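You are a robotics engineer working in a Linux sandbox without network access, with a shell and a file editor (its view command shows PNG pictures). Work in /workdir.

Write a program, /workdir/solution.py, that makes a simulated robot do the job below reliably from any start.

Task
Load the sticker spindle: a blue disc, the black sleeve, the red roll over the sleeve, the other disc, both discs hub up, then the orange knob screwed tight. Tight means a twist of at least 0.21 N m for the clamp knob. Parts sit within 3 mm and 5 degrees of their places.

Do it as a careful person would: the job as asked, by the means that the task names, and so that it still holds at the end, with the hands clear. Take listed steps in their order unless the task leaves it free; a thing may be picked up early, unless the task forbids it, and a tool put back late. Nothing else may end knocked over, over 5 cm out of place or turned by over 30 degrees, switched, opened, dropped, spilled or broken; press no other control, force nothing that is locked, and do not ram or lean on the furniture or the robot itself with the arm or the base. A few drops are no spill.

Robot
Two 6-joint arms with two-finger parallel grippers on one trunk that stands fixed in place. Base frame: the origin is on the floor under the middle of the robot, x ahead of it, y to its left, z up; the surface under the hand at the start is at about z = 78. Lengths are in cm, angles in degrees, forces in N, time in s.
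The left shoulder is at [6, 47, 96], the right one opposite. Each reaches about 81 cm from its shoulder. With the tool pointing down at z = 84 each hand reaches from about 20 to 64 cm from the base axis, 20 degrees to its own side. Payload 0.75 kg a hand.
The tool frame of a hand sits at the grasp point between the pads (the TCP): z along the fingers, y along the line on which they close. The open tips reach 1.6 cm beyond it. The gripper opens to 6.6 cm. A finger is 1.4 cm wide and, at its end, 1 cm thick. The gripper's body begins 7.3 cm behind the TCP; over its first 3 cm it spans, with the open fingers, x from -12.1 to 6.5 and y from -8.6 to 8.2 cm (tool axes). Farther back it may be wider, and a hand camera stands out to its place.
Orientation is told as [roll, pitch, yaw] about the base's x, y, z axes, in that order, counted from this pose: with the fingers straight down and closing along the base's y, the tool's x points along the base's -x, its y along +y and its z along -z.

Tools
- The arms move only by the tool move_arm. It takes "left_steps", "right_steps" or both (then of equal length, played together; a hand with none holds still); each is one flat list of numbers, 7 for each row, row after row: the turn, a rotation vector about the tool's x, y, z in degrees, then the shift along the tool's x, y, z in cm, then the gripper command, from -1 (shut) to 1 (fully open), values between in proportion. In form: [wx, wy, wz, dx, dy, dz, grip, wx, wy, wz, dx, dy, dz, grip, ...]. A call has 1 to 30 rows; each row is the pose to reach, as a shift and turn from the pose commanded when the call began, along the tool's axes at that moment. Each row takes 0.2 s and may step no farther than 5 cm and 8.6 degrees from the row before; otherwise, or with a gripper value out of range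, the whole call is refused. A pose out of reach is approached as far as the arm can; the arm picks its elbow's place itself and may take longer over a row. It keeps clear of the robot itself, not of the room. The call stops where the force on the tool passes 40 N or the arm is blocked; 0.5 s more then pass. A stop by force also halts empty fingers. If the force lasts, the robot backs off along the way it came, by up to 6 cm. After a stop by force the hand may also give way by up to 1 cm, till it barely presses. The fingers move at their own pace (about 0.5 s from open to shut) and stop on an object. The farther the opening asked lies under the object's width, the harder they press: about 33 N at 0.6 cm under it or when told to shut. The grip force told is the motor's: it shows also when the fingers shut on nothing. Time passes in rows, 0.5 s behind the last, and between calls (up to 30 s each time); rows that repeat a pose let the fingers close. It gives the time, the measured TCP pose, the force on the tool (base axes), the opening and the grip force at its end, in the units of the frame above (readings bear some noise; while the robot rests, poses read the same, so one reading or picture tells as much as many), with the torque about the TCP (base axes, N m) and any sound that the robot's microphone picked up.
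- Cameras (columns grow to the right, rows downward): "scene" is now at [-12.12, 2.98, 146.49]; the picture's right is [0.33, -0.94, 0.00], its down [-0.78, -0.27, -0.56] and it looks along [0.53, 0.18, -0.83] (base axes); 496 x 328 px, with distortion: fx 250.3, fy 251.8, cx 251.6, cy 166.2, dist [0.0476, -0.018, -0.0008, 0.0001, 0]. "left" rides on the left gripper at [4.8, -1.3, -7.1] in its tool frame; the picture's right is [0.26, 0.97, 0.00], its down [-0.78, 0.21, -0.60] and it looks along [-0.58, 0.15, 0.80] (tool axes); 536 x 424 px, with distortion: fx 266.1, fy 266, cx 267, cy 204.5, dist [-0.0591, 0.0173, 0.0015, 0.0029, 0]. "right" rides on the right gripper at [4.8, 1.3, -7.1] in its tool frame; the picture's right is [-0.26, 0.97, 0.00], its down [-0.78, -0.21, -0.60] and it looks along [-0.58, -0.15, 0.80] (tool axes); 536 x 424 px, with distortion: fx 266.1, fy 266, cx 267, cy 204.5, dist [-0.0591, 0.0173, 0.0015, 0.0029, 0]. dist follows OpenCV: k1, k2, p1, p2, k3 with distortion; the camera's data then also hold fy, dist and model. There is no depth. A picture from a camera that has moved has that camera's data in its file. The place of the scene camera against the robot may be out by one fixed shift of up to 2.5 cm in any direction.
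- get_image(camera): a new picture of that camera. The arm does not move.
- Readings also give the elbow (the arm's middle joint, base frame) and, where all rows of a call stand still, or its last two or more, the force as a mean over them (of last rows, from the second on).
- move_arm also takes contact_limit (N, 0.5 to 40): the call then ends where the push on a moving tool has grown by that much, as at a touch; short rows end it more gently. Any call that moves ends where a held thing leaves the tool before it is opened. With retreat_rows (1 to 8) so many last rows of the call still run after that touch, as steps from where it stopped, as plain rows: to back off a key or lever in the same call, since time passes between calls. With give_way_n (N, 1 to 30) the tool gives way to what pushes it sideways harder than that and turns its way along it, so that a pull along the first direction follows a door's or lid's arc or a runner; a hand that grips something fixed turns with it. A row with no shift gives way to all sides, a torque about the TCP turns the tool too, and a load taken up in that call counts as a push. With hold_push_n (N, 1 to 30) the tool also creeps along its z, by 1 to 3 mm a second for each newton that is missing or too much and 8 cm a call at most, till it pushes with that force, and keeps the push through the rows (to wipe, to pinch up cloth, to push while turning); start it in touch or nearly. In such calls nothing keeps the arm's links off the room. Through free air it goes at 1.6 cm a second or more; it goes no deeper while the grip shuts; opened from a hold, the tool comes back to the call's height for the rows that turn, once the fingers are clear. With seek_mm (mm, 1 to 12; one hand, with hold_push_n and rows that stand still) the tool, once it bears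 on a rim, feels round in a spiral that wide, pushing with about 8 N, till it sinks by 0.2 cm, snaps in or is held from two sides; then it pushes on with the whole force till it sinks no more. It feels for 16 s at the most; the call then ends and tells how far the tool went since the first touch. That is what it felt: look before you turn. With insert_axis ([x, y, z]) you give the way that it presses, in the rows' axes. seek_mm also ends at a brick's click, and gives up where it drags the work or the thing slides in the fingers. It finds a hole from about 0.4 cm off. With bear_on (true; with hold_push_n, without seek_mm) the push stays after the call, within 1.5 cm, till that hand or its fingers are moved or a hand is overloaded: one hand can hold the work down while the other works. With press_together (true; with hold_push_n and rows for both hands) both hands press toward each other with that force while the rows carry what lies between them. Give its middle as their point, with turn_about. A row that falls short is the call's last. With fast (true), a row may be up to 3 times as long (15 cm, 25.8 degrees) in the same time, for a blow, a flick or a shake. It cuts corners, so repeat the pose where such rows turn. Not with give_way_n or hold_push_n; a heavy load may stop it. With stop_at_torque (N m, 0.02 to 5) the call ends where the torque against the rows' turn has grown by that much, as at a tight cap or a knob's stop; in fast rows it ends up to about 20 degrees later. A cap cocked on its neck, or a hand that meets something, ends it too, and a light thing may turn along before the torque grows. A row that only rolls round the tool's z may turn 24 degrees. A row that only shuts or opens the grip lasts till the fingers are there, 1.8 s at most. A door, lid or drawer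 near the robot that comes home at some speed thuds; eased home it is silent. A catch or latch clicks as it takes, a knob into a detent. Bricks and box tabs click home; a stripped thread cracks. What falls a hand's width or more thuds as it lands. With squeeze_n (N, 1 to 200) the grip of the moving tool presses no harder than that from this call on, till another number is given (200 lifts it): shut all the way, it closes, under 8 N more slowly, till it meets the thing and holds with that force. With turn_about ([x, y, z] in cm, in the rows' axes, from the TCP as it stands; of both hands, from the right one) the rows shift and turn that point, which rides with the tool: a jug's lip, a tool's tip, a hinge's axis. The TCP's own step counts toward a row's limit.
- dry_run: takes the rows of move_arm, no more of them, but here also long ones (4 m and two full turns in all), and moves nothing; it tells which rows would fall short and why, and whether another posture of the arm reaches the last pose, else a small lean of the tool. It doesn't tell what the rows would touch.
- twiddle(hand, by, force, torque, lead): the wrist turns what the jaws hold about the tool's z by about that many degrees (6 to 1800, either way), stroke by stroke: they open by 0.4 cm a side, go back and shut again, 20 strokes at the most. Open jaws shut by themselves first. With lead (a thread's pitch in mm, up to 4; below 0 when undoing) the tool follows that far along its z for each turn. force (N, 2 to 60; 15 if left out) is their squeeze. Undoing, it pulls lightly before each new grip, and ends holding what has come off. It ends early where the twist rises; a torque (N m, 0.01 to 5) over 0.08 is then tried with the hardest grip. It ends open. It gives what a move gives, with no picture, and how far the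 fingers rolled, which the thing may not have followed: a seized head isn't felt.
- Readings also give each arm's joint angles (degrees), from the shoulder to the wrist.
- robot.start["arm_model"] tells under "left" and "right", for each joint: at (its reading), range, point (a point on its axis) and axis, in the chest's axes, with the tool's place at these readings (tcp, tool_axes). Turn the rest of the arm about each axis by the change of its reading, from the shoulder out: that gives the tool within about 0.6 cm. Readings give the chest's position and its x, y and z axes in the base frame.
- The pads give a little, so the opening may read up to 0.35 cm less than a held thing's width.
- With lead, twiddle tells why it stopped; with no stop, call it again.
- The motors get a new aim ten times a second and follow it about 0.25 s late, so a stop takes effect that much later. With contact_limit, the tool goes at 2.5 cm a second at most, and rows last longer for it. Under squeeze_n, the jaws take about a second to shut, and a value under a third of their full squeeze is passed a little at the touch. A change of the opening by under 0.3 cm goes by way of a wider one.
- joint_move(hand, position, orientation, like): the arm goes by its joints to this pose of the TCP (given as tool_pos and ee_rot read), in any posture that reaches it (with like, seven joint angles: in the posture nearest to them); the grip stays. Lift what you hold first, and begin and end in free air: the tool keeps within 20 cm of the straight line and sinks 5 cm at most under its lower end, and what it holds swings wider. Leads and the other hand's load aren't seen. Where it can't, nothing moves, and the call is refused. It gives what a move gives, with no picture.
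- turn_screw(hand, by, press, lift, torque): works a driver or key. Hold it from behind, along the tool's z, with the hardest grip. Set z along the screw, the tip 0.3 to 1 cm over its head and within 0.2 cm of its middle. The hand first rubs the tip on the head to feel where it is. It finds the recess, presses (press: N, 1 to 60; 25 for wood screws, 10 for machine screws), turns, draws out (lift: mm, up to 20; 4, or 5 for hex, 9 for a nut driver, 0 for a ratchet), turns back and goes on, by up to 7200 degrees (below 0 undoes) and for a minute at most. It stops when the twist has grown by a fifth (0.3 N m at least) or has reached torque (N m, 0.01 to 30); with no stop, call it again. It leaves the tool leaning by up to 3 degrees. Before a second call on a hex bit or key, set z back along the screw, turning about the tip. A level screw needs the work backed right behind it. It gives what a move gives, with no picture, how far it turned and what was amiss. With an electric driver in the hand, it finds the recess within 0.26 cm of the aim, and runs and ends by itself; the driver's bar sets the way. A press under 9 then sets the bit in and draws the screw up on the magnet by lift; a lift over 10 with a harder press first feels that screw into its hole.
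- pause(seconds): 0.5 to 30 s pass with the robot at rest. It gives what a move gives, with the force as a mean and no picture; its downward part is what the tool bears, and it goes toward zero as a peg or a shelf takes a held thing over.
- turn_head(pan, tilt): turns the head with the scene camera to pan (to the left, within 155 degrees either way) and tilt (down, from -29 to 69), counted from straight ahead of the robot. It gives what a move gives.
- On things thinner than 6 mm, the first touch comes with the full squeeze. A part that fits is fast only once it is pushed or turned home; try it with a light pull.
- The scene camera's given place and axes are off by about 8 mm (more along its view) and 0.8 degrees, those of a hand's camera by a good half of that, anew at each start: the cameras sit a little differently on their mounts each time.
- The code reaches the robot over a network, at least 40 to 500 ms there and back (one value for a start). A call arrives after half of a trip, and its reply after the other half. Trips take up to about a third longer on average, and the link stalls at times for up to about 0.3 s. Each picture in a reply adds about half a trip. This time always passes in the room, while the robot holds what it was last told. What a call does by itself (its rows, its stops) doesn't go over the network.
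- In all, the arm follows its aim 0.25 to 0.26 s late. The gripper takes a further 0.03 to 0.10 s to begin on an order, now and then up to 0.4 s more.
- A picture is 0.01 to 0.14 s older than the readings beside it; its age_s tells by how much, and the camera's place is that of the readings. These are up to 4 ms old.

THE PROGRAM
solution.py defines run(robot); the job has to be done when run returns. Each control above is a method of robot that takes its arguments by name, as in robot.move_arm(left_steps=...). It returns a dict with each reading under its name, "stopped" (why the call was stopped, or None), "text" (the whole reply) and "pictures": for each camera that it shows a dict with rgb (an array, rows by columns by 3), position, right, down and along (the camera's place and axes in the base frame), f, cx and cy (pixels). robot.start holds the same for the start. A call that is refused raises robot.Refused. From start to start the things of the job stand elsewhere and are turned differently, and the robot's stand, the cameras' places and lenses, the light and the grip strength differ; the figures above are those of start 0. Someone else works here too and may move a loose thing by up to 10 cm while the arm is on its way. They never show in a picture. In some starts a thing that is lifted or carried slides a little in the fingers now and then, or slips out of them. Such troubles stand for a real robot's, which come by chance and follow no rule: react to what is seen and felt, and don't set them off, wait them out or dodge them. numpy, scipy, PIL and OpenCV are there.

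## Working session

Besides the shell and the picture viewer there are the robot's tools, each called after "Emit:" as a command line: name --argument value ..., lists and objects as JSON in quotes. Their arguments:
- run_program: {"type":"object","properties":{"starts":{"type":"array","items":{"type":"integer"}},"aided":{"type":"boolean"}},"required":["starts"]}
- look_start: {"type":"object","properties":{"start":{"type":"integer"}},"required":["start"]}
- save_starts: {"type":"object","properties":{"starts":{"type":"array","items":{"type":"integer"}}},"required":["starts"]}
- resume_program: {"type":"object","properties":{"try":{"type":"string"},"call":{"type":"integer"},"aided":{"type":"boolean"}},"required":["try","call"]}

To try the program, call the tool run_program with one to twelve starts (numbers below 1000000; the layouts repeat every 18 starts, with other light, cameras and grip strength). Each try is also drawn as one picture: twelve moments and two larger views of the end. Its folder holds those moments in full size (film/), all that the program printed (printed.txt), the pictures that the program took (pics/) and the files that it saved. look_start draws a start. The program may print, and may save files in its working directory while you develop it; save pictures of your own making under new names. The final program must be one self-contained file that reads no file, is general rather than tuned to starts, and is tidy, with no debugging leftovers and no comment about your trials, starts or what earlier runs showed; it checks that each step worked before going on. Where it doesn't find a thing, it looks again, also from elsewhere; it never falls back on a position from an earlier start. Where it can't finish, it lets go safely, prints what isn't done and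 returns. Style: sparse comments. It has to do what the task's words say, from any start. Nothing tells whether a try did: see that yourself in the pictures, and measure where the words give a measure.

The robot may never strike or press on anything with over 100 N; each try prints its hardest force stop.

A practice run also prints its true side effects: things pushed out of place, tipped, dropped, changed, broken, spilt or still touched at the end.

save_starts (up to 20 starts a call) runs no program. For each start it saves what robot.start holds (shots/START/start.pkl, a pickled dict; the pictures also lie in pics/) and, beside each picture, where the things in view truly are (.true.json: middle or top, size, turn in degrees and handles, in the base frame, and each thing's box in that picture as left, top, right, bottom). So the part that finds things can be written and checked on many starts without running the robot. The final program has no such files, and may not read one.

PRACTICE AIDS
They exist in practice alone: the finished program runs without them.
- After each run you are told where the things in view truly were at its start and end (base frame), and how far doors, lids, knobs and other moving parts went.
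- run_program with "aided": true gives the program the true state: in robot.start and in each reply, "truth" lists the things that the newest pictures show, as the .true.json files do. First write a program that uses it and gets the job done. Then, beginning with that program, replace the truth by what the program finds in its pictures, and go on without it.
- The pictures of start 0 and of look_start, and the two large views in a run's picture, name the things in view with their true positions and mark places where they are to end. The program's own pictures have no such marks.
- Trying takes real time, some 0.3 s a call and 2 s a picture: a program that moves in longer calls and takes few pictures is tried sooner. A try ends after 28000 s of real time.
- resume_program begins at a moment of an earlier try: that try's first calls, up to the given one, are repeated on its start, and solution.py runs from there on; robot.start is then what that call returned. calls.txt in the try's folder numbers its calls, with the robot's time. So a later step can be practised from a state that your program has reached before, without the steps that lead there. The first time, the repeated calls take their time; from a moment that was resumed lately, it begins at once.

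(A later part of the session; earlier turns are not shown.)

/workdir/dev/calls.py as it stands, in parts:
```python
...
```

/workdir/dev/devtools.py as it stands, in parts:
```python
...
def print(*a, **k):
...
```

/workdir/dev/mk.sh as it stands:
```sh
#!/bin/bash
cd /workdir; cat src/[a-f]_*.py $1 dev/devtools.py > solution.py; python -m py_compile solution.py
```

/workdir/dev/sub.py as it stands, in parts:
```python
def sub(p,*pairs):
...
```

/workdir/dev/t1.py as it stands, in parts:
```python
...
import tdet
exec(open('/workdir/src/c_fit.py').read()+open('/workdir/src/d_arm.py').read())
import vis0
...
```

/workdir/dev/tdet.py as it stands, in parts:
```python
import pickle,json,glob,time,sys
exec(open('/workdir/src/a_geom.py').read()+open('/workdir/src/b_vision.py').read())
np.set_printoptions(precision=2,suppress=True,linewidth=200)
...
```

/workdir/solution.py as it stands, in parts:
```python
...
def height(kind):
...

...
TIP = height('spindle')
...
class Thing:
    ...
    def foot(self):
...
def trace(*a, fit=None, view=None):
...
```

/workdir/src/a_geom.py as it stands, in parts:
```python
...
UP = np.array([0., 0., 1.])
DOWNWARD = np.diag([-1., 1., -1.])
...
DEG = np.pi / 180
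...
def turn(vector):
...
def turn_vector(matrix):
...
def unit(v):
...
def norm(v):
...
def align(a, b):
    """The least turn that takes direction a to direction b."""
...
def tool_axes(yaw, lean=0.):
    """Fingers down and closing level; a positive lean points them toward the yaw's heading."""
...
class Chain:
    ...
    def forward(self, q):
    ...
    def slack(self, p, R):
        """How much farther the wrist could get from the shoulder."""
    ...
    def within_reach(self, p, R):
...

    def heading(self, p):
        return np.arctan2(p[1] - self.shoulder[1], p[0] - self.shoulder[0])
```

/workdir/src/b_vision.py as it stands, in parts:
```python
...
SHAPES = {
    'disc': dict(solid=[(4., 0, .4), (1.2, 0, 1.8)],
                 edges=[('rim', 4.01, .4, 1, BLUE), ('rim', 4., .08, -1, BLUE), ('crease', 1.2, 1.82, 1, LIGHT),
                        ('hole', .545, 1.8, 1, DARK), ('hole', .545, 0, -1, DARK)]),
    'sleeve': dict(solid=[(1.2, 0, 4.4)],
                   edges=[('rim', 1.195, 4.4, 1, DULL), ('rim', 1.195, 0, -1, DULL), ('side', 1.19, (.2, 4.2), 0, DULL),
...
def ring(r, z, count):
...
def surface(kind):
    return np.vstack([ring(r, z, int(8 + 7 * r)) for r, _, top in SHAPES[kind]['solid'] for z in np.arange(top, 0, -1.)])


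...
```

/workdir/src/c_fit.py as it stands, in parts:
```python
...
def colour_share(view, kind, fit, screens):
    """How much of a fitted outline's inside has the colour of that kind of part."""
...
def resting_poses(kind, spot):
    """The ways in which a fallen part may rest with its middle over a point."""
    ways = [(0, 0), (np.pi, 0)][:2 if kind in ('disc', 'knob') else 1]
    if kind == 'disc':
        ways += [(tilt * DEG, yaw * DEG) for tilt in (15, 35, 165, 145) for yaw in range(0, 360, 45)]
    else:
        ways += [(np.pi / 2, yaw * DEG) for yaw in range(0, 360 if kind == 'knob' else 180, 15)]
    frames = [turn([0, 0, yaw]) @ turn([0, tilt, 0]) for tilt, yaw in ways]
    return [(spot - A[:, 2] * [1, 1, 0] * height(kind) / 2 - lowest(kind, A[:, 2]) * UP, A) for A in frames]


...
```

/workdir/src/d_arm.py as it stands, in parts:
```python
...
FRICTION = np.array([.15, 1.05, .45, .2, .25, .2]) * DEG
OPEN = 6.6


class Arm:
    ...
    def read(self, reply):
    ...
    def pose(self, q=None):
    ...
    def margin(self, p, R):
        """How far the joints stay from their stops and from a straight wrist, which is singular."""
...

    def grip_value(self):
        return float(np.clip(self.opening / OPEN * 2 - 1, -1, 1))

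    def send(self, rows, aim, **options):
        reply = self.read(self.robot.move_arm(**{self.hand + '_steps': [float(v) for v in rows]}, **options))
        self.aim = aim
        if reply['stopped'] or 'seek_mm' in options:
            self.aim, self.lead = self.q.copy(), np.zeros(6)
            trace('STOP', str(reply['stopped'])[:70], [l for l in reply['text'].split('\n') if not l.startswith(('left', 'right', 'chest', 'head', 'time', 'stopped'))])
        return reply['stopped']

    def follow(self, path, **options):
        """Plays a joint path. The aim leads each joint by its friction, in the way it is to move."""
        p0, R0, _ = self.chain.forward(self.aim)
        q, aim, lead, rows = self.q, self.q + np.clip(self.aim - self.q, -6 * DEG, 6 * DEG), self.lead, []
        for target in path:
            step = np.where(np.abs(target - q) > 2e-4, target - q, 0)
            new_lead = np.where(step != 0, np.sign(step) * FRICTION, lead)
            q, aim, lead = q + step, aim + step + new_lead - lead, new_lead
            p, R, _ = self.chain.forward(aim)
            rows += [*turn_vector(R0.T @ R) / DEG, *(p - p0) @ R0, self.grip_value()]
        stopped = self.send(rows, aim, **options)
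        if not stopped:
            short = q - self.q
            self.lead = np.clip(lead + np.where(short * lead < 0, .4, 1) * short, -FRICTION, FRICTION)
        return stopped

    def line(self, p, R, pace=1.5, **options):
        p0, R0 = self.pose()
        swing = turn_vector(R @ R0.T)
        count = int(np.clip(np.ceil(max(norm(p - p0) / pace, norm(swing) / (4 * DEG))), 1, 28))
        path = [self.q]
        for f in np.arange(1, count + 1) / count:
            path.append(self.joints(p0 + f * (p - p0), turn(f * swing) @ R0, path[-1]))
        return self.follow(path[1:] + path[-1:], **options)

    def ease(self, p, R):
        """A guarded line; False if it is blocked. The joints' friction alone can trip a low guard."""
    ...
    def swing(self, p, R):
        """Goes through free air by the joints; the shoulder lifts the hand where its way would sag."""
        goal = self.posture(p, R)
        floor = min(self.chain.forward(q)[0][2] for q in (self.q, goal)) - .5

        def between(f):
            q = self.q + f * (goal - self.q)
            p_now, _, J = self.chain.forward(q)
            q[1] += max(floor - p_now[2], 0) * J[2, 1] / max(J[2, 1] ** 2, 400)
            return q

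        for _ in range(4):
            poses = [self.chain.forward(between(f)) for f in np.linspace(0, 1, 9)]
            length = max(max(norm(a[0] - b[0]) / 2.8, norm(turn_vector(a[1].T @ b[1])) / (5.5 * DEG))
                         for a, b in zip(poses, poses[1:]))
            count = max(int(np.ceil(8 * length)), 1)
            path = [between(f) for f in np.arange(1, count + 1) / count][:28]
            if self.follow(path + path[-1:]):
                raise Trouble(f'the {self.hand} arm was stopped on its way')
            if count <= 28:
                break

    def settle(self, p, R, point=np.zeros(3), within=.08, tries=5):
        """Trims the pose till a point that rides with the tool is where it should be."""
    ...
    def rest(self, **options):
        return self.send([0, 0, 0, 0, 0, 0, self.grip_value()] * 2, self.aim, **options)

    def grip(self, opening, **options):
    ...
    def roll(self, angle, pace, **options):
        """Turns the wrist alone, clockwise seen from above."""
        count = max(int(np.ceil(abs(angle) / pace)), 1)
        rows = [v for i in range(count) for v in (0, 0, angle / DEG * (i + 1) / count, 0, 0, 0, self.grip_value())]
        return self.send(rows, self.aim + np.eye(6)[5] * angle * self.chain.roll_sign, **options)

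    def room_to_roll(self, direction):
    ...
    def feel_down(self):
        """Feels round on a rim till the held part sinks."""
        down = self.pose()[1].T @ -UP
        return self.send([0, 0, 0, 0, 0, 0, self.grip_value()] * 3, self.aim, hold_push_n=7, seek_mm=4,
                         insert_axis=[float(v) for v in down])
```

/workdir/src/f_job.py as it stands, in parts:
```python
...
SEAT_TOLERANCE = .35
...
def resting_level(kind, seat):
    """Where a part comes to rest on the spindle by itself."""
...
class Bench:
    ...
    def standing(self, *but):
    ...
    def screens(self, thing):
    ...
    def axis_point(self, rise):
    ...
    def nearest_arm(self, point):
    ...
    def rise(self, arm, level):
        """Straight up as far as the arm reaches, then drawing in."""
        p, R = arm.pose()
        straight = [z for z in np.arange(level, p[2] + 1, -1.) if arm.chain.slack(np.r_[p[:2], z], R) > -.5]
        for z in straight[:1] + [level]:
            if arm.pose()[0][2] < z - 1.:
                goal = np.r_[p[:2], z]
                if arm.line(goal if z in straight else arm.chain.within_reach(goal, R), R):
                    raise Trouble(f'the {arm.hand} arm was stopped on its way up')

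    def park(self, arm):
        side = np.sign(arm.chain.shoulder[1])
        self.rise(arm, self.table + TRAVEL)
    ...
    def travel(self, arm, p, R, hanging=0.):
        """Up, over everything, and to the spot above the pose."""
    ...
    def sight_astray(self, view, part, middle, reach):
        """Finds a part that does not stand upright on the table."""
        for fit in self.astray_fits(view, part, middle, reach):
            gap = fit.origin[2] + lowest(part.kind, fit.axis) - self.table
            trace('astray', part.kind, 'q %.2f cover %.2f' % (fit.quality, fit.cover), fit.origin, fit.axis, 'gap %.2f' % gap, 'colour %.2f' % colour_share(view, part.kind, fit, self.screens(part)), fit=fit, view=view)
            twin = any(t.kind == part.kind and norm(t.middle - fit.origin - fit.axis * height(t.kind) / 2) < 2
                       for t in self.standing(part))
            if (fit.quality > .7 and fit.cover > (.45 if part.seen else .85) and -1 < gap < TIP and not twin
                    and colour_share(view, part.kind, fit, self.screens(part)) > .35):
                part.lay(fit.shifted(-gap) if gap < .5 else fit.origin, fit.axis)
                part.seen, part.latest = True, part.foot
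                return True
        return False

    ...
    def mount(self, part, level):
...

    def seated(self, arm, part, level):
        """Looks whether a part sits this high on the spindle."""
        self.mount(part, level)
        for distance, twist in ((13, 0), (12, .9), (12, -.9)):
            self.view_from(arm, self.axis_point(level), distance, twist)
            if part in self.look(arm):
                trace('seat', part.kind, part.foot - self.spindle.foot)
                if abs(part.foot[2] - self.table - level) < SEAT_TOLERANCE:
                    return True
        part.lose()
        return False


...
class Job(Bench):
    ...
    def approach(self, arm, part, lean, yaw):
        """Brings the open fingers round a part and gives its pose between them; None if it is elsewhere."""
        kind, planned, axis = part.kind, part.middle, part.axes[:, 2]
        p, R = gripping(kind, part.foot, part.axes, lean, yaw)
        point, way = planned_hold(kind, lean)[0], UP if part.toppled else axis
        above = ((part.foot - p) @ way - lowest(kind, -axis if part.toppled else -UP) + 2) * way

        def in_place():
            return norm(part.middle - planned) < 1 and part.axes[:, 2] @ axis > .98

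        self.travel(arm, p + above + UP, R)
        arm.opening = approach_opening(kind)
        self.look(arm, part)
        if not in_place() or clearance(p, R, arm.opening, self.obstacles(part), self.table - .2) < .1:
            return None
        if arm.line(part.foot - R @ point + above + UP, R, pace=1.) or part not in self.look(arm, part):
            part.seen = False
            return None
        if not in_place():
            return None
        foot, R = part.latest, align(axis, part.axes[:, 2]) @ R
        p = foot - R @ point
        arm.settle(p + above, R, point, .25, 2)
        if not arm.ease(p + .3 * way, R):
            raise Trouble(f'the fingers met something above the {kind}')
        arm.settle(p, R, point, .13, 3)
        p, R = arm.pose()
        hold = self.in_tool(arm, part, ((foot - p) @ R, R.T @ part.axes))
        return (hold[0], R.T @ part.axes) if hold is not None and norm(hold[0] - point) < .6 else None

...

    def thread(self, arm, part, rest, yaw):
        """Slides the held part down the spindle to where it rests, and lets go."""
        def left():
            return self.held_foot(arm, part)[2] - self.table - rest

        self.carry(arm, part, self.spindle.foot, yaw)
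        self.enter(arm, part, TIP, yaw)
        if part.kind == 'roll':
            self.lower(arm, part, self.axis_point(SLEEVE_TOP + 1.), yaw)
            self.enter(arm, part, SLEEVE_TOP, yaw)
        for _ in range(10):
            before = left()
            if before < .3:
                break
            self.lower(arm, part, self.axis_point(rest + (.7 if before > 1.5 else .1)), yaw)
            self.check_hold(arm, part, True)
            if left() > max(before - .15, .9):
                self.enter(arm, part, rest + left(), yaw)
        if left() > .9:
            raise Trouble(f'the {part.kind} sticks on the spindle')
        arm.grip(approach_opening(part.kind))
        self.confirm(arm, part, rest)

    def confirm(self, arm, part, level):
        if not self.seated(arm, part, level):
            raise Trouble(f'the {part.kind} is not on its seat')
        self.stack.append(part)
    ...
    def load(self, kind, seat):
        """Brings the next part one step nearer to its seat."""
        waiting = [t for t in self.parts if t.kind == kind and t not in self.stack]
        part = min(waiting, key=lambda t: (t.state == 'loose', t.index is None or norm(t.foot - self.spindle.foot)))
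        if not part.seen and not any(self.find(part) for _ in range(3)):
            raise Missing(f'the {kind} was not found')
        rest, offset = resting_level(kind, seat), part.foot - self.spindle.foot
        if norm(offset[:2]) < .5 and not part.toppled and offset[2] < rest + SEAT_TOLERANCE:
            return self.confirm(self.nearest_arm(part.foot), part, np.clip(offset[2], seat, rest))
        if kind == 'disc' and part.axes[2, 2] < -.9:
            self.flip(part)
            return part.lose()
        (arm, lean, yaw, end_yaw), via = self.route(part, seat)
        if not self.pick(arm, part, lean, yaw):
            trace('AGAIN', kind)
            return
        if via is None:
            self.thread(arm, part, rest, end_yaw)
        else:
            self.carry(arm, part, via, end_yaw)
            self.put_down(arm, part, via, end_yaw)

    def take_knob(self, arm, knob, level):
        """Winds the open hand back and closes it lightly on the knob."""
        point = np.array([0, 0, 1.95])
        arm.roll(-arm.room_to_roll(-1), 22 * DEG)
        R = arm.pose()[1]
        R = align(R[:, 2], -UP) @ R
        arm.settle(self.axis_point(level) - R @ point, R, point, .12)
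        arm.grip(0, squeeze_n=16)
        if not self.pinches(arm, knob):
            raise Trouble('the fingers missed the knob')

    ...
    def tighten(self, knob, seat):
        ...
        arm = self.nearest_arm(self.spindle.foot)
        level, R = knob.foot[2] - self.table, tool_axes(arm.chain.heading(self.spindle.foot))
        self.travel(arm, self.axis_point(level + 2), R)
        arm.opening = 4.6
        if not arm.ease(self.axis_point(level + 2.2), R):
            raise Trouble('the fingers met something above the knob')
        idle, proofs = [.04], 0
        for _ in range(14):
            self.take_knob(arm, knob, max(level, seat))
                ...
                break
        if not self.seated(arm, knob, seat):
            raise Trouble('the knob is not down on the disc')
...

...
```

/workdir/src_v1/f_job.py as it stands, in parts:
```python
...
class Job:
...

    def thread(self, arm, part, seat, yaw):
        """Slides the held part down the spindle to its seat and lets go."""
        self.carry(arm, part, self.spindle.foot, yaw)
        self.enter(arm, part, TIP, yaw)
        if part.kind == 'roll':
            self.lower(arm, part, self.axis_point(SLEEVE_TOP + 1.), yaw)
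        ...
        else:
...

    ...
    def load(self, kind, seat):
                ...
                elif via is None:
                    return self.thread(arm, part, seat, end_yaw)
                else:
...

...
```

View /workdir/dev/z.png

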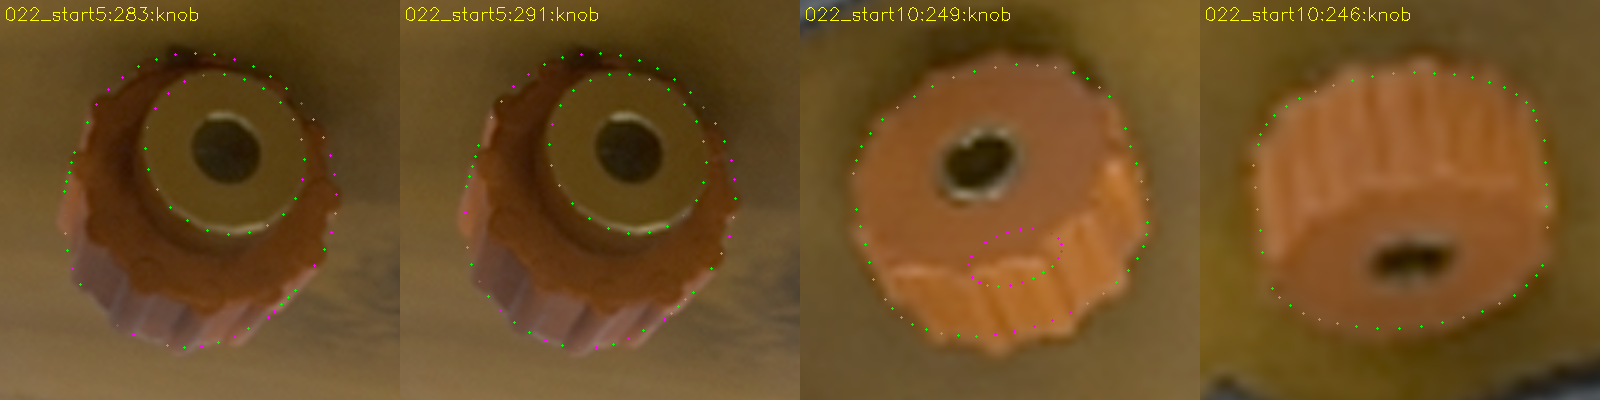

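```bash
cd /workdir; cat > /tmp/e4.py <<'EOF'
import sys; sys.path.insert(0,'/workdir/dev')
from sub import sub
sub('a_geom.py',
('''    def heading(self, p):''','''    def leaned(self, p, R):
        """The tool's axes, tipped just enough to bring the wrist within reach."""
        tip = turn(unit(np.cross(p - self.shoulder, UP)) * DEG)
        for _ in range(25):
            if self.slack(p, R) >= 0:
                break
            R = tip @ R
        return R

    def heading(self, p):'''))
sub('c_fit.py',
('''        ways += [(np.pi / 2, yaw * DEG) for yaw in range(0, 360 if kind == 'knob' else 180, 15)]
''','''        tilts, yaws = ((46, 90), range(0, 360, 15)) if kind == 'knob' else ((90,), range(0, 180, 15))
        ways += [(tilt * DEG, yaw * DEG) for tilt in tilts for yaw in yaws]
'''))
sub('d_arm.py',
('''        p0, R0, _ = self.chain.forward(self.aim)
        q, aim, lead, rows = self.q, self.q + np.clip(self.aim - self.q, -6 * DEG, 6 * DEG), self.lead, []
        for target in path:
            step = np.where(np.abs(target - q) > 2e-4, target - q, 0)
            new_lead = np.where(step != 0, np.sign(step) * FRICTION, lead)
            q, aim, lead = q + step, aim + step + new_lead - lead, new_lead
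            p, R, _ = self.chain.forward(aim)
            rows += [*turn_vector(R0.T @ R) / DEG, *(p - p0) @ R0, self.grip_value()]
        stopped = self.send(rows, aim, **options)
''','''        self.unwind()
        q, aims, lead = self.q, [self.aim], self.lead
        for target in path:
            step = np.where(np.abs(target - q) > 2e-4, target - q, 0)
            new_lead = np.where(step != 0, np.sign(step) * FRICTION, lead)
            aims.append(aims[-1] + step + new_lead - lead)
            q, lead = q + step, new_lead
        stopped = self.aim_at(aims[1:], **options)
'''),
('''    def follow(self, path, **options):''','''    def aim_at(self, aims, **options):
        p0, R0, _ = self.chain.forward(self.aim)
        rows = [v for p, R, _ in map(self.chain.forward, aims)
                for v in (*turn_vector(R0.T @ R) / DEG, *(p - p0) @ R0, self.grip_value())]
        return self.send(rows, aims[-1], **options)

    def unwind(self):
        """Draws back an aim that has run far ahead of the arm."""
        ahead = self.aim - self.q
        if np.abs(ahead).max() > 6 * DEG:
            count = min(int(np.abs(ahead).max() / (1.5 * DEG)), 30)
            self.aim_at(np.linspace(self.aim, self.q + np.clip(ahead, -3 * DEG, 3 * DEG), count + 1)[1:])
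            trace('UNWIND', ahead / DEG)

    def follow(self, path, **options):'''))
sub('f_job.py',
('''        """Straight up as far as the arm reaches, then drawing in."""''','''        """Straight up; from where the arm is at full stretch the hand leans as well."""'''),
('''                goal = np.r_[p[:2], z]
                if arm.line(goal if z in straight else arm.chain.within_reach(goal, R), R):
''','''                goal = np.r_[p[:2], z]
                if z not in straight:
                    R = arm.chain.leaned(goal, R)
                    goal = arm.chain.within_reach(goal, R)
                if arm.line(goal, R):
'''),
('''            twin = any(t.kind == part.kind and norm(t.middle - fit.origin - fit.axis * height(t.kind) / 2) < 2
                       for t in self.standing(part))
            if (fit.quality > .7 and fit.cover > (.45 if part.seen else .85) and -1 < gap < TIP and not twin
                    and colour_share(view, part.kind, fit, self.screens(part)) > .35):
''','''            centre = fit.origin + fit.axis * height(part.kind) / 2
            twin = any(t.kind == part.kind and norm(t.middle - centre) < 2 for t in self.standing(part))
            if fit.quality < .7 or fit.inner_quality < .35 or fit.cover < .45 or twin or not -1 < gap < TIP:
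                continue
            if part.seen and norm(part.middle - centre) < 1 or (
                    fit.cover > .85 and colour_share(view, part.kind, fit, self.screens(part)) > .35):
'''),
('''    def seated(self, arm, part, level):
        """Looks whether a part sits this high on the spindle."""
        self.mount(part, level)
''','''    def seated(self, arm, part, low, high):
        """Looks whether a part sits between these heights on the spindle."""
        level = np.clip(part.foot[2] - self.table, low, high) if part.state == 'fallen' else high
        self.mount(part, level)
'''),
('''if abs(part.foot[2] - self.table - level) < SEAT_TOLERANCE:''','''if low - SEAT_TOLERANCE < part.foot[2] - self.table < high + SEAT_TOLERANCE:'''),
('''    def thread(self, arm, part, rest, yaw):
        """Slides the held part down the spindle to where it rests, and lets go."""
''','''    def thread(self, arm, part, seat, yaw):
        """Slides the held part down the spindle to where it rests, and lets go."""
        rest = resting_level(part.kind, seat)

'''),
('''        self.confirm(arm, part, rest)

    def confirm(self, arm, part, level):
        if not self.seated(arm, part, level):
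''','''        self.confirm(arm, part, seat)

    def confirm(self, arm, part, seat):
        if not self.seated(arm, part, seat, resting_level(part.kind, seat)):
'''),
('''        rest, offset = resting_level(kind, seat), part.foot - self.spindle.foot
        if norm(offset[:2]) < .5 and not part.toppled and offset[2] < rest + SEAT_TOLERANCE:
            return self.confirm(self.nearest_arm(part.foot), part, np.clip(offset[2], seat, rest))
''','''        offset = part.foot - self.spindle.foot
        if norm(offset[:2]) < .5 and not part.toppled and offset[2] < resting_level(kind, seat) + SEAT_TOLERANCE:
            return self.confirm(self.nearest_arm(part.foot), part, seat)
'''),
("self.thread(arm, part, rest, end_yaw)","self.thread(arm, part, seat, end_yaw)"),
("if not self.seated(arm, knob, seat):","if not self.seated(arm, knob, seat, seat):"),
('''        p = foot - R @ point
        arm.settle(p + above, R, point, .25, 2)
''','''        p = foot - R @ point
        if arm.margin(p, R) < DEG:
            return None
        arm.settle(p + above, R, point, .25, 2)
'''),
('''        point = np.array([0, 0, 1.95])
        arm.roll(-arm.room_to_roll(-1), 22 * DEG)
        R = arm.pose()[1]
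        R = align(R[:, 2], -UP) @ R
        arm.settle(self.axis_point(level) - R @ point, R, point, .12)
''','''        point, ribs = np.array([0, 0, .75]), self.axis_point(level + 1.2)
        arm.roll(-arm.room_to_roll(-1), 22 * DEG)
        R = arm.pose()[1]
        R = arm.chain.leaned(ribs, align(R[:, 2], -UP) @ R)
        arm.settle(ribs - R @ point, R, point, .12)
'''),
('''        level, R = knob.foot[2] - self.table, tool_axes(arm.chain.heading(self.spindle.foot))
        self.travel(arm, self.axis_point(level + 2), R)
        arm.opening = 4.6
        if not arm.ease(self.axis_point(level + 2.2), R):
''','''        level = knob.foot[2] - self.table
        p = self.axis_point(level + 2.2)
        R = tool_axes(arm.chain.heading(p))
        self.travel(arm, p + 3 * UP, arm.chain.leaned(p + 3 * UP, R))
        arm.opening = 4.6
        if not arm.ease(p, arm.chain.leaned(p, R)):
'''),
)
EOF
python /tmp/e4.py; cat > dev/x5.py <<'EOF'


# experiment: the far arm tightens
class Job(Job):
    def tighten(self, knob, seat):
        far = max(self.arms, key=lambda arm: norm(self.spindle.foot - arm.chain.shoulder))
        trace('FAR slack', far.chain.slack(self.axis_point(12), DOWNWARD))
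        self.nearest_arm = lambda point: far
        return super().tighten(knob, seat)
EOF
dev/mk.sh dev/x5.py; python dev/lint.py solution.py | grep -v 'unused local' | head
```

```text
unused top {'time'}
unused attrs set()
unknown self attrs set()
long lines [260, 1659, 1662]
```

Emit:
run_program --starts '[0,11,12,13]'

```text
start 0: the program ran to its end; ended at 426 s after 264 calls; force stops 0; side effects: none; picture: runs/023_start0/film.png
truly, at the start (base frame, cm): guide disc middle [40.4, 24.9, 78.9], turned -178.0 degrees; core sleeve middle [47.8, -9.0, 80.2], turned 129.0 degrees; sticker roll middle [36.0, -14.3, 80.8], turned 6.0 degrees; guide disc middle [38.1, 13.0, 78.9], turned -90.0 degrees; clamp knob middle [32.7, 2.1, 78.9], turned 161.0 degrees; parcel scale tare button middle [57.6, -15.0, 84.4], slid to -0.0 (shut 0.0, open 0.2); parcel scale middle [69.5, -9.0, 97.0], turned -90.0 degrees; rubber stamp middle [66.0, -36.0, 90.9], turned -80.0 degrees
truly, at the end (base frame, cm): guide disc middle [42.2, 2.5, 86.5], turned 162.0 degrees; sticker roll middle [42.2, 2.4, 82.6], turned 16.0 degrees; guide disc middle [42.2, 2.5, 80.3], turned -93.0 degrees; clamp knob middle [42.2, 2.5, 88.3], turned 115.0 degrees
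truly, parts that move: parcel scale tare button slides from 0 (shut) to 2 (open) mm: -0 at the start, -0 to -0 on the way, -0 at the end
The spindle is loaded.

start 11: the program ran to its end; ended at 384 s after 250 calls; force stops 0; side effects: none; picture: runs/023_start11/film.png
truly, at the start (base frame, cm): guide disc middle [36.5, 16.4, 78.9], turned 154.0 degrees; core sleeve middle [51.2, 11.4, 80.2], turned 165.0 degrees; sticker roll middle [44.5, -8.3, 80.8], turned 27.0 degrees; guide disc middle [43.1, 30.2, 78.9], turned -163.0 degrees; clamp knob middle [36.7, -9.8, 78.9], turned -151.0 degrees; parcel scale tare button middle [57.6, -15.0, 84.4], slid to -0.0 (shut 0.0, open 0.2)
truly, at the end (base frame, cm): guide disc middle [42.2, 2.5, 80.3], turned 154.0 degrees; sticker roll middle [42.1, 2.5, 82.6], turned 44.0 degrees; guide disc middle [42.2, 2.5, 86.5], turned 16.0 degrees; clamp knob middle [42.2, 2.5, 88.3], turned -115.0 degrees
truly, parts that move: parcel scale tare button slides from 0 (shut) to 2 (open) mm: -0 at the start, -0 to -0 on the way, -0 at the end; mode dial turns from -40 (shut) to 40 (open) degrees: -40 at the start, -40 to -40 on the way, -40 at the end; feed key slides from 0 (shut) to 3 (open) mm: -0 at the start, -0 to -0 on the way, -0 at the end; undo key slides from 0 (shut) to 3 (open) mm: -0 at the start, -0 to -0 on the way, -0 at the end
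The spindle is loaded.

start 12: the program ran to its end; ended at 413 s after 270 calls; force stops 0; side effects: none; picture: runs/023_start12/film.png
truly, at the start (base frame, cm): guide disc middle [38.8, 20.9, 78.9], turned -160.0 degrees; core sleeve middle [32.8, 2.7, 80.2], turned -179.0 degrees; sticker roll middle [38.3, 9.0, 80.8], turned -6.0 degrees; guide disc middle [50.5, 13.0, 78.9], turned -1.0 degrees; clamp knob middle [46.2, -22.5, 78.9], turned -42.0 degrees; parcel scale tare button middle [57.6, -20.0, 84.4], slid to -0.0 (shut 0.0, open 0.2); parcel scale middle [69.5, -14.0, 97.0], turned -90.0 degrees
truly, at the end (base frame, cm): guide disc middle [42.2, -2.5, 86.5], turned -16.0 degrees; sticker roll middle [42.2, -2.5, 82.6], turned -19.0 degrees; guide disc middle [42.2, -2.5, 80.3], turned -31.0 degrees; clamp knob middle [42.2, -2.5, 88.3], turned -108.0 degrees
truly, parts that move: parcel scale tare button slides from 0 (shut) to 2 (open) mm: -0 at the start, -0 to -0 on the way, -0 at the end; mode dial turns from -40 (shut) to 40 (open) degrees: -40 at the start, -40 to -40 on the way, -40 at the end; feed key slides from 0 (shut) to 3 (open) mm: -0 at the start, -0 to -0 on the way, -0 at the end; undo key slides from 0 (shut) to 3 (open) mm: -0 at the start, -0 to -0 on the way, -0 at the end; print key slides from 0 (shut) to 3 (open) mm: -0 at the start, -0 to -0 on the way, -0 at the end
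The spindle is loaded.

start 13: the program ran to its end; ended at 431 s after 251 calls; force stops 0; side effects: none; picture: runs/023_start13/film.png
truly, at the start (base frame, cm): guide disc middle [34.3, 21.5, 78.9], turned -132.0 degrees; core sleeve middle [30.7, 12.1, 80.2], turned 87.0 degrees; sticker roll middle [34.3, -9.8, 80.8], turned -117.0 degrees; guide disc middle [47.4, 16.7, 78.9], turned 21.0 degrees; clamp knob middle [27.3, -5.5, 78.9], turned -99.0 degrees; parcel scale tare button middle [52.6, -15.0, 84.4], slid to -0.0 (shut 0.0, open 0.2); parcel scale middle [64.5, -9.0, 97.0], turned -90.0 degrees; rubber stamp middle [61.0, -36.0, 90.9], turned -80.0 degrees
truly, at the end (base frame, cm): guide disc middle [37.3, 2.5, 86.5], turned -147.0 degrees; sticker roll middle [37.1, 2.4, 82.6], turned -115.0 degrees; guide disc middle [37.2, 2.5, 80.3], turned -10.0 degrees; clamp knob middle [37.2, 2.5, 88.3], turned -101.0 degrees; parcel scale tare button middle [52.6, -15.0, 84.4], slid to -0.0 (shut 0.0, open 0.2); rubber stamp middle [61.0, -36.0, 90.9], turned -80.0 degrees
truly, parts that move: parcel scale tare button slides from 0 (shut) to 2 (open) mm: -0 at the start, -0 to -0 on the way, -0 at the end; mode dial turns from -40 (shut) to 40 (open) degrees: -40 at the start, -40 to -40 on the way, -40 at the end; feed key slides from 0 (shut) to 3 (open) mm: -0 at the start, -0 to -0 on the way, -0 at the end; undo key slides from 0 (shut) to 3 (open) mm: -0 at the start, -0 to -0 on the way, -0 at the end; print key slides from 0 (shut) to 3 (open) mm: -0 at the start, -0 to -0 on the way, -0 at the end
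The spindle is loaded.
```

```bash
cd /workdir; for s in 0 11 12 13; do grep -E 'FAR|stroke|cinch|UNWIND|STOP|seat knob' runs/023_start$s/trace.txt | cut -c1-130 | tail -14; echo; done
```

```text
[184 270] STOP stopped in row 3 (left hand): it sank and bears again, or is held from ['the left tool went since the first touch: 
[190 276] seat knob [0.   0.   9.87]
[190 276] FAR slack -2.9712708143170374
[193 288] STOP stopped in row 6 (right hand): the force on the tool changed by as muc []
[202 305] stroke 319 level 9.78 twist 0.015 2.69 [-0.11 -0.09 12.55]
[211 322] stroke 319 level 9.70 twist 0.028 2.67 [ 0.02  0.09 11.39]
[218 338] stroke 319 level 9.61 twist 0.001 2.67 [-0.02  0.04 11.66]
[225 353] stroke 318 level 9.52 twist 0.012 2.67 [ 0.02  0.06 11.  ]
[234 371] stroke 319 level 9.43 twist 0.015 2.69 [ 0.02  0.06 11.03]
[243 391] stroke 319 level 9.34 twist -0.008 2.67 [-0.05 -0.08 12.44]
[252 408] STOP stopped in row 13 (right hand): the torque grew by the amount asked; t []
[252 408] stroke 190 level 9.29 twist -0.074 2.73 [ 0.03  0.02 11.45]
[256 412] cinch [0.   0.28 0.31 0.38] 0.03 32.4
[262 420] seat knob [0.   0.   9.34]

[181 247] stroke 319 level 9.75 twist 0.004 2.67 [-0.11 -0.17 12.27]
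[188 261] stroke 319 level 9.66 twist 0.022 2.7 [-0.02 -0.03 11.43]
[194 275] stroke 319 level 9.57 twist 0.011 2.71 [-0.06 -0.12 11.88]
[200 288] stroke 318 level 9.48 twist 0.035 2.7 [-0.   -0.06 11.09]
[206 301] stroke 319 level 9.39 twist 0.046 2.7 [-0.11 -0.21 11.88]
[211 316] stroke 319 level 9.30 twist 0.038 2.69 [ 0.04  0.04 10.78]
[217 331] stroke 319 level 9.22 twist 0.028 2.72 [-0.08 -0.14 11.81]
[226 348] STOP stopped in row 13 (right hand): the torque grew by the amount asked; t []
[226 348] stroke 176 level 9.17 twist -0.160 2.7 [-0.06 -0.1  11.1 ]
[235 357] cinch [0.   0.25 0.28 0.33 0.32 0.32 0.3  0.23 0.16] 0.03141264351845156 20.8
[239 364] STOP stopped in row 3 (right hand): the torque grew by the amount asked; th []
[239 364] stroke 15 level 9.16 twist -0.131 2.77 [-0.1  -0.08 11.12]
[242 367] cinch [0.   0.33 0.34] 0.03141264351845156 21.2
[248 379] seat knob [0.   0.   9.21]

[193 269] stroke 319 level 9.93 twist 0.002 2.69 [ 0.06  0.09 12.16]
[202 287] stroke 319 level 9.84 twist 0.026 2.7 [ 0.02  0.1  11.78]
[211 305] stroke 319 level 9.75 twist 0.048 2.68 [ 0.06  0.02 10.91]
[219 323] stroke 318 level 9.66 twist 0.024 2.7 [ 0.07  0.05 11.49]
[224 336] stroke 319 level 9.57 twist 0.026 2.65 [-0.03  0.16 12.53]
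[231 351] stroke 318 level 9.48 twist 0.077 2.64 [-0.04  0.18 12.51]
[238 367] stroke 319 level 9.39 twist 0.043 2.69 [ 0.01  0.12 11.46]
[243 376] STOP stopped in row 3 (left hand): the torque grew by the amount asked; the []
[243 376] stroke 36 level 9.38 twist -0.068 2.79 [-0.01  0.01 11.18]
[252 386] cinch [0.   0.19 0.29 0.31 0.31 0.24 0.28 0.19 0.18] 0.03319859468751142 21.0
[256 391] STOP stopped in row 2 (left hand): the torque grew by the amount asked; the []
[256 391] stroke 3 level 9.38 twist -0.127 2.78 [-0.02  0.11 11.31]
[262 397] cinch [0.   0.24 0.14 0.19 0.29 0.36] 0.03319859468751142 21.0
[268 408] seat knob [0.   0.   9.33]

[176 274] seat knob [0.   0.   9.76]
[176 274] FAR slack -0.43024956245752577
[184 297] stroke 319 level 9.67 twist 0.030 2.63 [ 0.02 -0.04 10.87]
[191 312] stroke 319 level 9.59 twist 0.051 2.71 [ 0.01 -0.11 11.03]
[197 327] stroke 319 level 9.50 twist 0.050 2.69 [ 0.01 -0.01 11.67]
[206 345] stroke 319 level 9.41 twist 0.054 2.67 [-0.01 -0.02 11.97]
[214 362] stroke 318 level 9.32 twist 0.020 2.68 [ 0.02 -0.06 12.63]
[223 380] stroke 319 level 9.23 twist 0.038 2.66 [-0.   -0.07 11.11]
[232 398] STOP stopped in row 19 (right hand): the torque grew by the amount asked; t []
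[232 398] stroke 287 level 9.15 twist -0.219 2.67 [-0.02  0.16 10.79]
[239 410] STOP stopped in row 3 (right hand): the torque grew by the amount asked; th []
[239 410] stroke 24 level 9.14 twist -0.195 2.68 [-0.13 -0.04 11.45]
[243 415] cinch [0.   0.31 0.32 0.4 ] 0.04 31.9
[249 426] seat knob [0.   0.   9.28]
```

```bash
cd /workdir; python dev/calls.py 023_start13 197 215 | cut -c1-170; python - <<'EOF'
import pickle
L=pickle.load(open('/workdir/runs/023_start13/log.pkl','rb'))
for i in range(206,215): print(i,L[i][2]['right_joint angles'], [l[-110:] for l in L[i][2]['text'].split('\n') if 'short' in l])
EOF
```

```text
197 327 r 20 [  0.     0.   319.53   0.     0.     0.    -1.  ] {'stop_at_torque': 0.12} [37.04, 2.59, 89.84] [-0.9, 2.6, -102.4] F [2.8, 2.6, -2.7] T [0.0, -0.01, 0.05] 
198 328 r 2 [0.   0.   0.   0.   0.   0.   0.21]  [37.0, 2.6, 89.89] [-1.2, 2.7, -102.7] F [3.6, 4.8, -2.0] T [0.02, -0.07, -0.03] 4.01 0.0  
199 332 r 15 [   0.      0.   -319.95    0.      0.      0.      0.21]  [37.02, 2.68, 90.06] [-2.7, 1.6, -143.7] F [9.9, 16.0, 0.9] T [-0.16, 0.09, -0.01] 4.01 0.1  
200 334 r 2 [-0.39 -2.3  -0.06 -0.17  0.39  2.08  0.21]  [37.13, 2.64, 90.21] [-3.1, 1.4, -143.0] F [-9.3, -12.3, -2.6] T [0.16, -0.13, -0.01] 4.01 0.1  
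201 335 r 2 [-0.88 -0.58  0.56 -0.28 -0.07  0.96  0.21]  [37.11, 2.48, 89.34] [-2.2, 0.9, -143.4] F [-6.1, -10.0, 0.4] T [0.23, -0.08, 0.0] 4.01 0.1  
202 336 r 2 [ 1.49  2.26  0.17  0.26 -0.43 -2.78  0.21]  [36.9, 2.66, 89.77] [-2.7, 0.8, -143.4] F [5.5, 7.0, -1.5] T [0.01, 0.03, 0.02] 4.01 0.1  
203 337 r 2 [-0.57  0.01  0.57  0.09  0.56  0.44  0.21]  [37.11, 2.46, 89.14] [-2.3, 0.8, -144.1] F [10.3, 16.6, 1.1] T [-0.14, 0.13, 0.0] 4.01 0.2  
204 338 r 2 [ 0.72  0.36 -0.99 -0.04 -0.58 -0.79  0.21]  [37.0, 2.69, 90.05] [-3.0, 1.2, -143.4] F [-1.1, -0.6, -4.0] T [0.16, -0.13, 0.0] 4.01 0.0  
205 340 r 2 [ 0.  0.  0.  0.  0.  0. -1.] {'squeeze_n': 16} [37.08, 2.6, 90.1] [-2.7, 1.4, -143.4] F [8.5, 11.3, -0.5] T [-0.22, 0.01, 0.07] 2.68 15.1  
206 345 r 20 [  0.     0.   319.39   0.     0.     0.    -1.  ] {'stop_at_torque': 0.12} [37.02, 2.58, 90.15] [-1.3, 2.8, -102.3] F [-5.7, -11.6, -12.9] T [0.21, -0.03, 0
207 346 r 2 [0.   0.   0.   0.   0.   0.   0.21]  [36.95, 2.64, 89.97] [-1.5, 2.8, -102.6] F [2.1, 2.3, -2.9] T [0.03, -0.04, 0.01] 3.95 0.0  
208 350 r 15 [   0.      0.   -319.81    0.      0.      0.      0.21]  [36.91, 2.76, 90.32] [-3.1, 1.5, -143.6] F [8.1, 11.9, 0.7] T [-0.16, 0.15, -0.02] 3.95 0.1  
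209 351 r 2 [-1.59 -2.62  0.31 -0.31  0.88  3.18  0.21]  [37.14, 2.4, 89.49] [-2.5, 1.0, -142.9] F [1.4, 2.2, 2.4] T [-0.13, 0.17, 0.0] 3.95 0.0  
210 352 r 2 [ 0.5   0.1   0.49 -0.04 -0.6  -0.33  0.21]  [36.88, 2.7, 89.54] [-2.8, 0.8, -143.4] F [-9.1, -14.0, -1.8] T [0.14, -0.14, -0.02] 3.95 0.1  
211 354 r 2 [ 0.1   1.87  0.42  0.3   0.41 -1.68  0.21]  [37.05, 2.46, 88.78] [-2.1, 0.5, -143.6] F [7.5, 11.5, -0.4] T [-0.11, 0.12, 0.03] 3.95 0.1  
212 355 r 2 [ 0.88  0.73 -0.06  0.13 -0.3  -1.14  0.21]  [37.11, 2.55, 89.57] [-2.3, 1.0, -143.9] F [0.8, 0.8, -3.4] T [0.15, -0.16, -0.01] 3.95 0.1  
213 356 r 2 [ 0.  0.  0.  0.  0.  0. -1.] {'squeeze_n': 16} [37.12, 2.63, 90.08] [-2.8, 1.4, -144.0] F [9.4, 16.9, 1.7] T [-0.32, 0.12, -0.02] 2.72 15.4  
214 362 r 20 [  0.     0.   318.83   0.     0.     0.    -1.  ] {'stop_at_torque': 0.12} [37.05, 2.54, 90.81] [-1.3, 3.0, -102.2] F [-3.0, -2.4, -3.5] T [-0.16, 0.15, 0.0
215 363 r 2 [0.   0.   0.   0.   0.   0.   0.21]  [37.09, 2.59, 90.85] [-1.2, 3.1, -102.6] F [-3.3, -3.9, -2.6] T [-0.18, 0.07, -0.03] 3.96 0.1  
206 [57.2, 53.9, 0.0, 33.8, 2.2, 90.1, 159.4] []
207 [57.2, 54.0, 0.0, 33.9, 2.4, 89.9, 159.8] []
208 [57.4, 53.9, 0.0, 33.4, 2.3, 90.1, -159.1] []
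209 [57.1, 54.0, 0.0, 34.8, 2.0, 89.4, -160.0] []
210 [57.4, 54.6, 0.0, 33.5, 2.3, 90.1, -159.3] []
211 [57.3, 54.7, 0.0, 34.7, 1.8, 89.3, -159.1] []
212 [57.3, 54.6, 0.0, 33.5, 1.8, 90.1, -158.9] []
213 [57.2, 54.0, 0.0, 33.8, 2.1, 89.9, -158.9] []
214 [57.2, 53.7, 0.0, 32.8, 2.2, 91.1, 159.4] []
```

```bash
cd /workdir; cat > /tmp/e5.py <<'EOF'
import sys; sys.path.insert(0,'/workdir/dev')
from sub import sub
sub('d_arm.py',
('''        p0, R0, _ = self.chain.forward(self.aim)
        rows = [v for p, R, _ in map(self.chain.forward, aims)
                for v in (*turn_vector(R0.T @ R) / DEG, *(p - p0) @ R0, self.grip_value())]
        return self.send(rows, aims[-1], **options)

    def unwind(self):
        """Draws back an aim that has run far ahead of the arm."""
        ahead = self.aim - self.q
        if np.abs(ahead).max() > 6 * DEG:
            count = min(int(np.abs(ahead).max() / (1.5 * DEG)), 30)
            self.aim_at(np.linspace(self.aim, self.q + np.clip(ahead, -3 * DEG, 3 * DEG), count + 1)[1:])
            trace('UNWIND', ahead / DEG)
''','''        """Sends a row for each aim, and more between those that lie too far apart."""
        p0, R0, _ = self.chain.forward(self.aim)
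        rows = [np.zeros(6)]
        for p, R, _ in map(self.chain.forward, aims):
            row = np.r_[turn_vector(R0.T @ R) / DEG, (p - p0) @ R0]
            step = row - rows[-1]
            rows.extend(np.linspace(rows[-1], row, 2 + int(max(norm(step[:3]) / 8.4, norm(step[3:]) / 4.9)))[1:])
        if len(rows) > len(aims) + 1: trace('SPLIT', len(rows) - 1, len(aims))
        return self.send(rows[1:], aims[-1], **options)
'''),
('''        self.unwind()
        q, aims, lead''','''        if np.abs(self.aim - self.q).max() > 6 * DEG:
            trace('UNWIND', (self.aim - self.q) / DEG)
            self.aim_at([self.q + np.clip(self.aim - self.q, -3 * DEG, 3 * DEG)])
        q, aims, lead'''),
('''    def grip_value(self):
        return float(np.clip(self.opening / OPEN * 2 - 1, -1, 1))

    def send(self, rows, aim, **options):
        reply = self.read(self.robot.move_arm(**{self.hand + '_steps': [float(v) for v in rows]}, **options))
''','''    def send(self, rows, aim, **options):
        grip = np.clip(self.opening / OPEN * 2 - 1, -1, 1)
        steps = [float(value) for row in rows for value in (*row, grip)]
        reply = self.read(self.robot.move_arm(**{self.hand + '_steps': steps}, **options))
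'''),
("(4 * DEG))), 1, 28))","(4 * DEG))), 1, MOST_ROWS))"),
("/ count][:28]","/ count][:MOST_ROWS]"),
("if count <= 28:","if count <= MOST_ROWS:"),
("OPEN = 6.6\n","OPEN = 6.6\nMOST_ROWS = 26\n"),
('''        return self.send([0, 0, 0, 0, 0, 0, self.grip_value()] * 2, self.aim, **options)
''','''        """Holds still, without the lead over the joints' friction, which would make the hand creep."""
        aim, self.lead = self.aim - self.lead, np.zeros(6)
        self.aim_at([aim, aim], **options)
'''),
('''        rows = [v for i in range(count) for v in (0, 0, angle / DEG * (i + 1) / count, 0, 0, 0, self.grip_value())]
''','''        rows = [(0, 0, angle / DEG * (i + 1) / count, 0, 0, 0) for i in range(count)]
'''),
('''        return self.send([0, 0, 0, 0, 0, 0, self.grip_value()] * 3, self.aim, hold_push_n=7, seek_mm=4,
                         insert_axis=[float(v) for v in down])''','''        self.send(np.zeros((3, 6)), self.aim, hold_push_n=7, seek_mm=4, insert_axis=down.tolist())'''),
)
sub('b_vision.py',
("    return np.vstack([ring(r, z, int(8 + 7 * r)) for r, _, top in SHAPES[kind]['solid'] for z in np.arange(top, 0, -1.)])",
"    return np.vstack([ring(r, z, int(8 + 7 * r))\n                      for r, _, top in SHAPES[kind]['solid'] for z in np.arange(top, 0, -1.)])"))
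EOF
python /tmp/e5.py; grep -n grip_value src/*; dev/mk.sh; python dev/lint.py solution.py | grep -v 'unused local' | head
```

```text
unused top {'time'}
unused attrs set()
unknown self attrs set()
long lines [1651, 1654]
```

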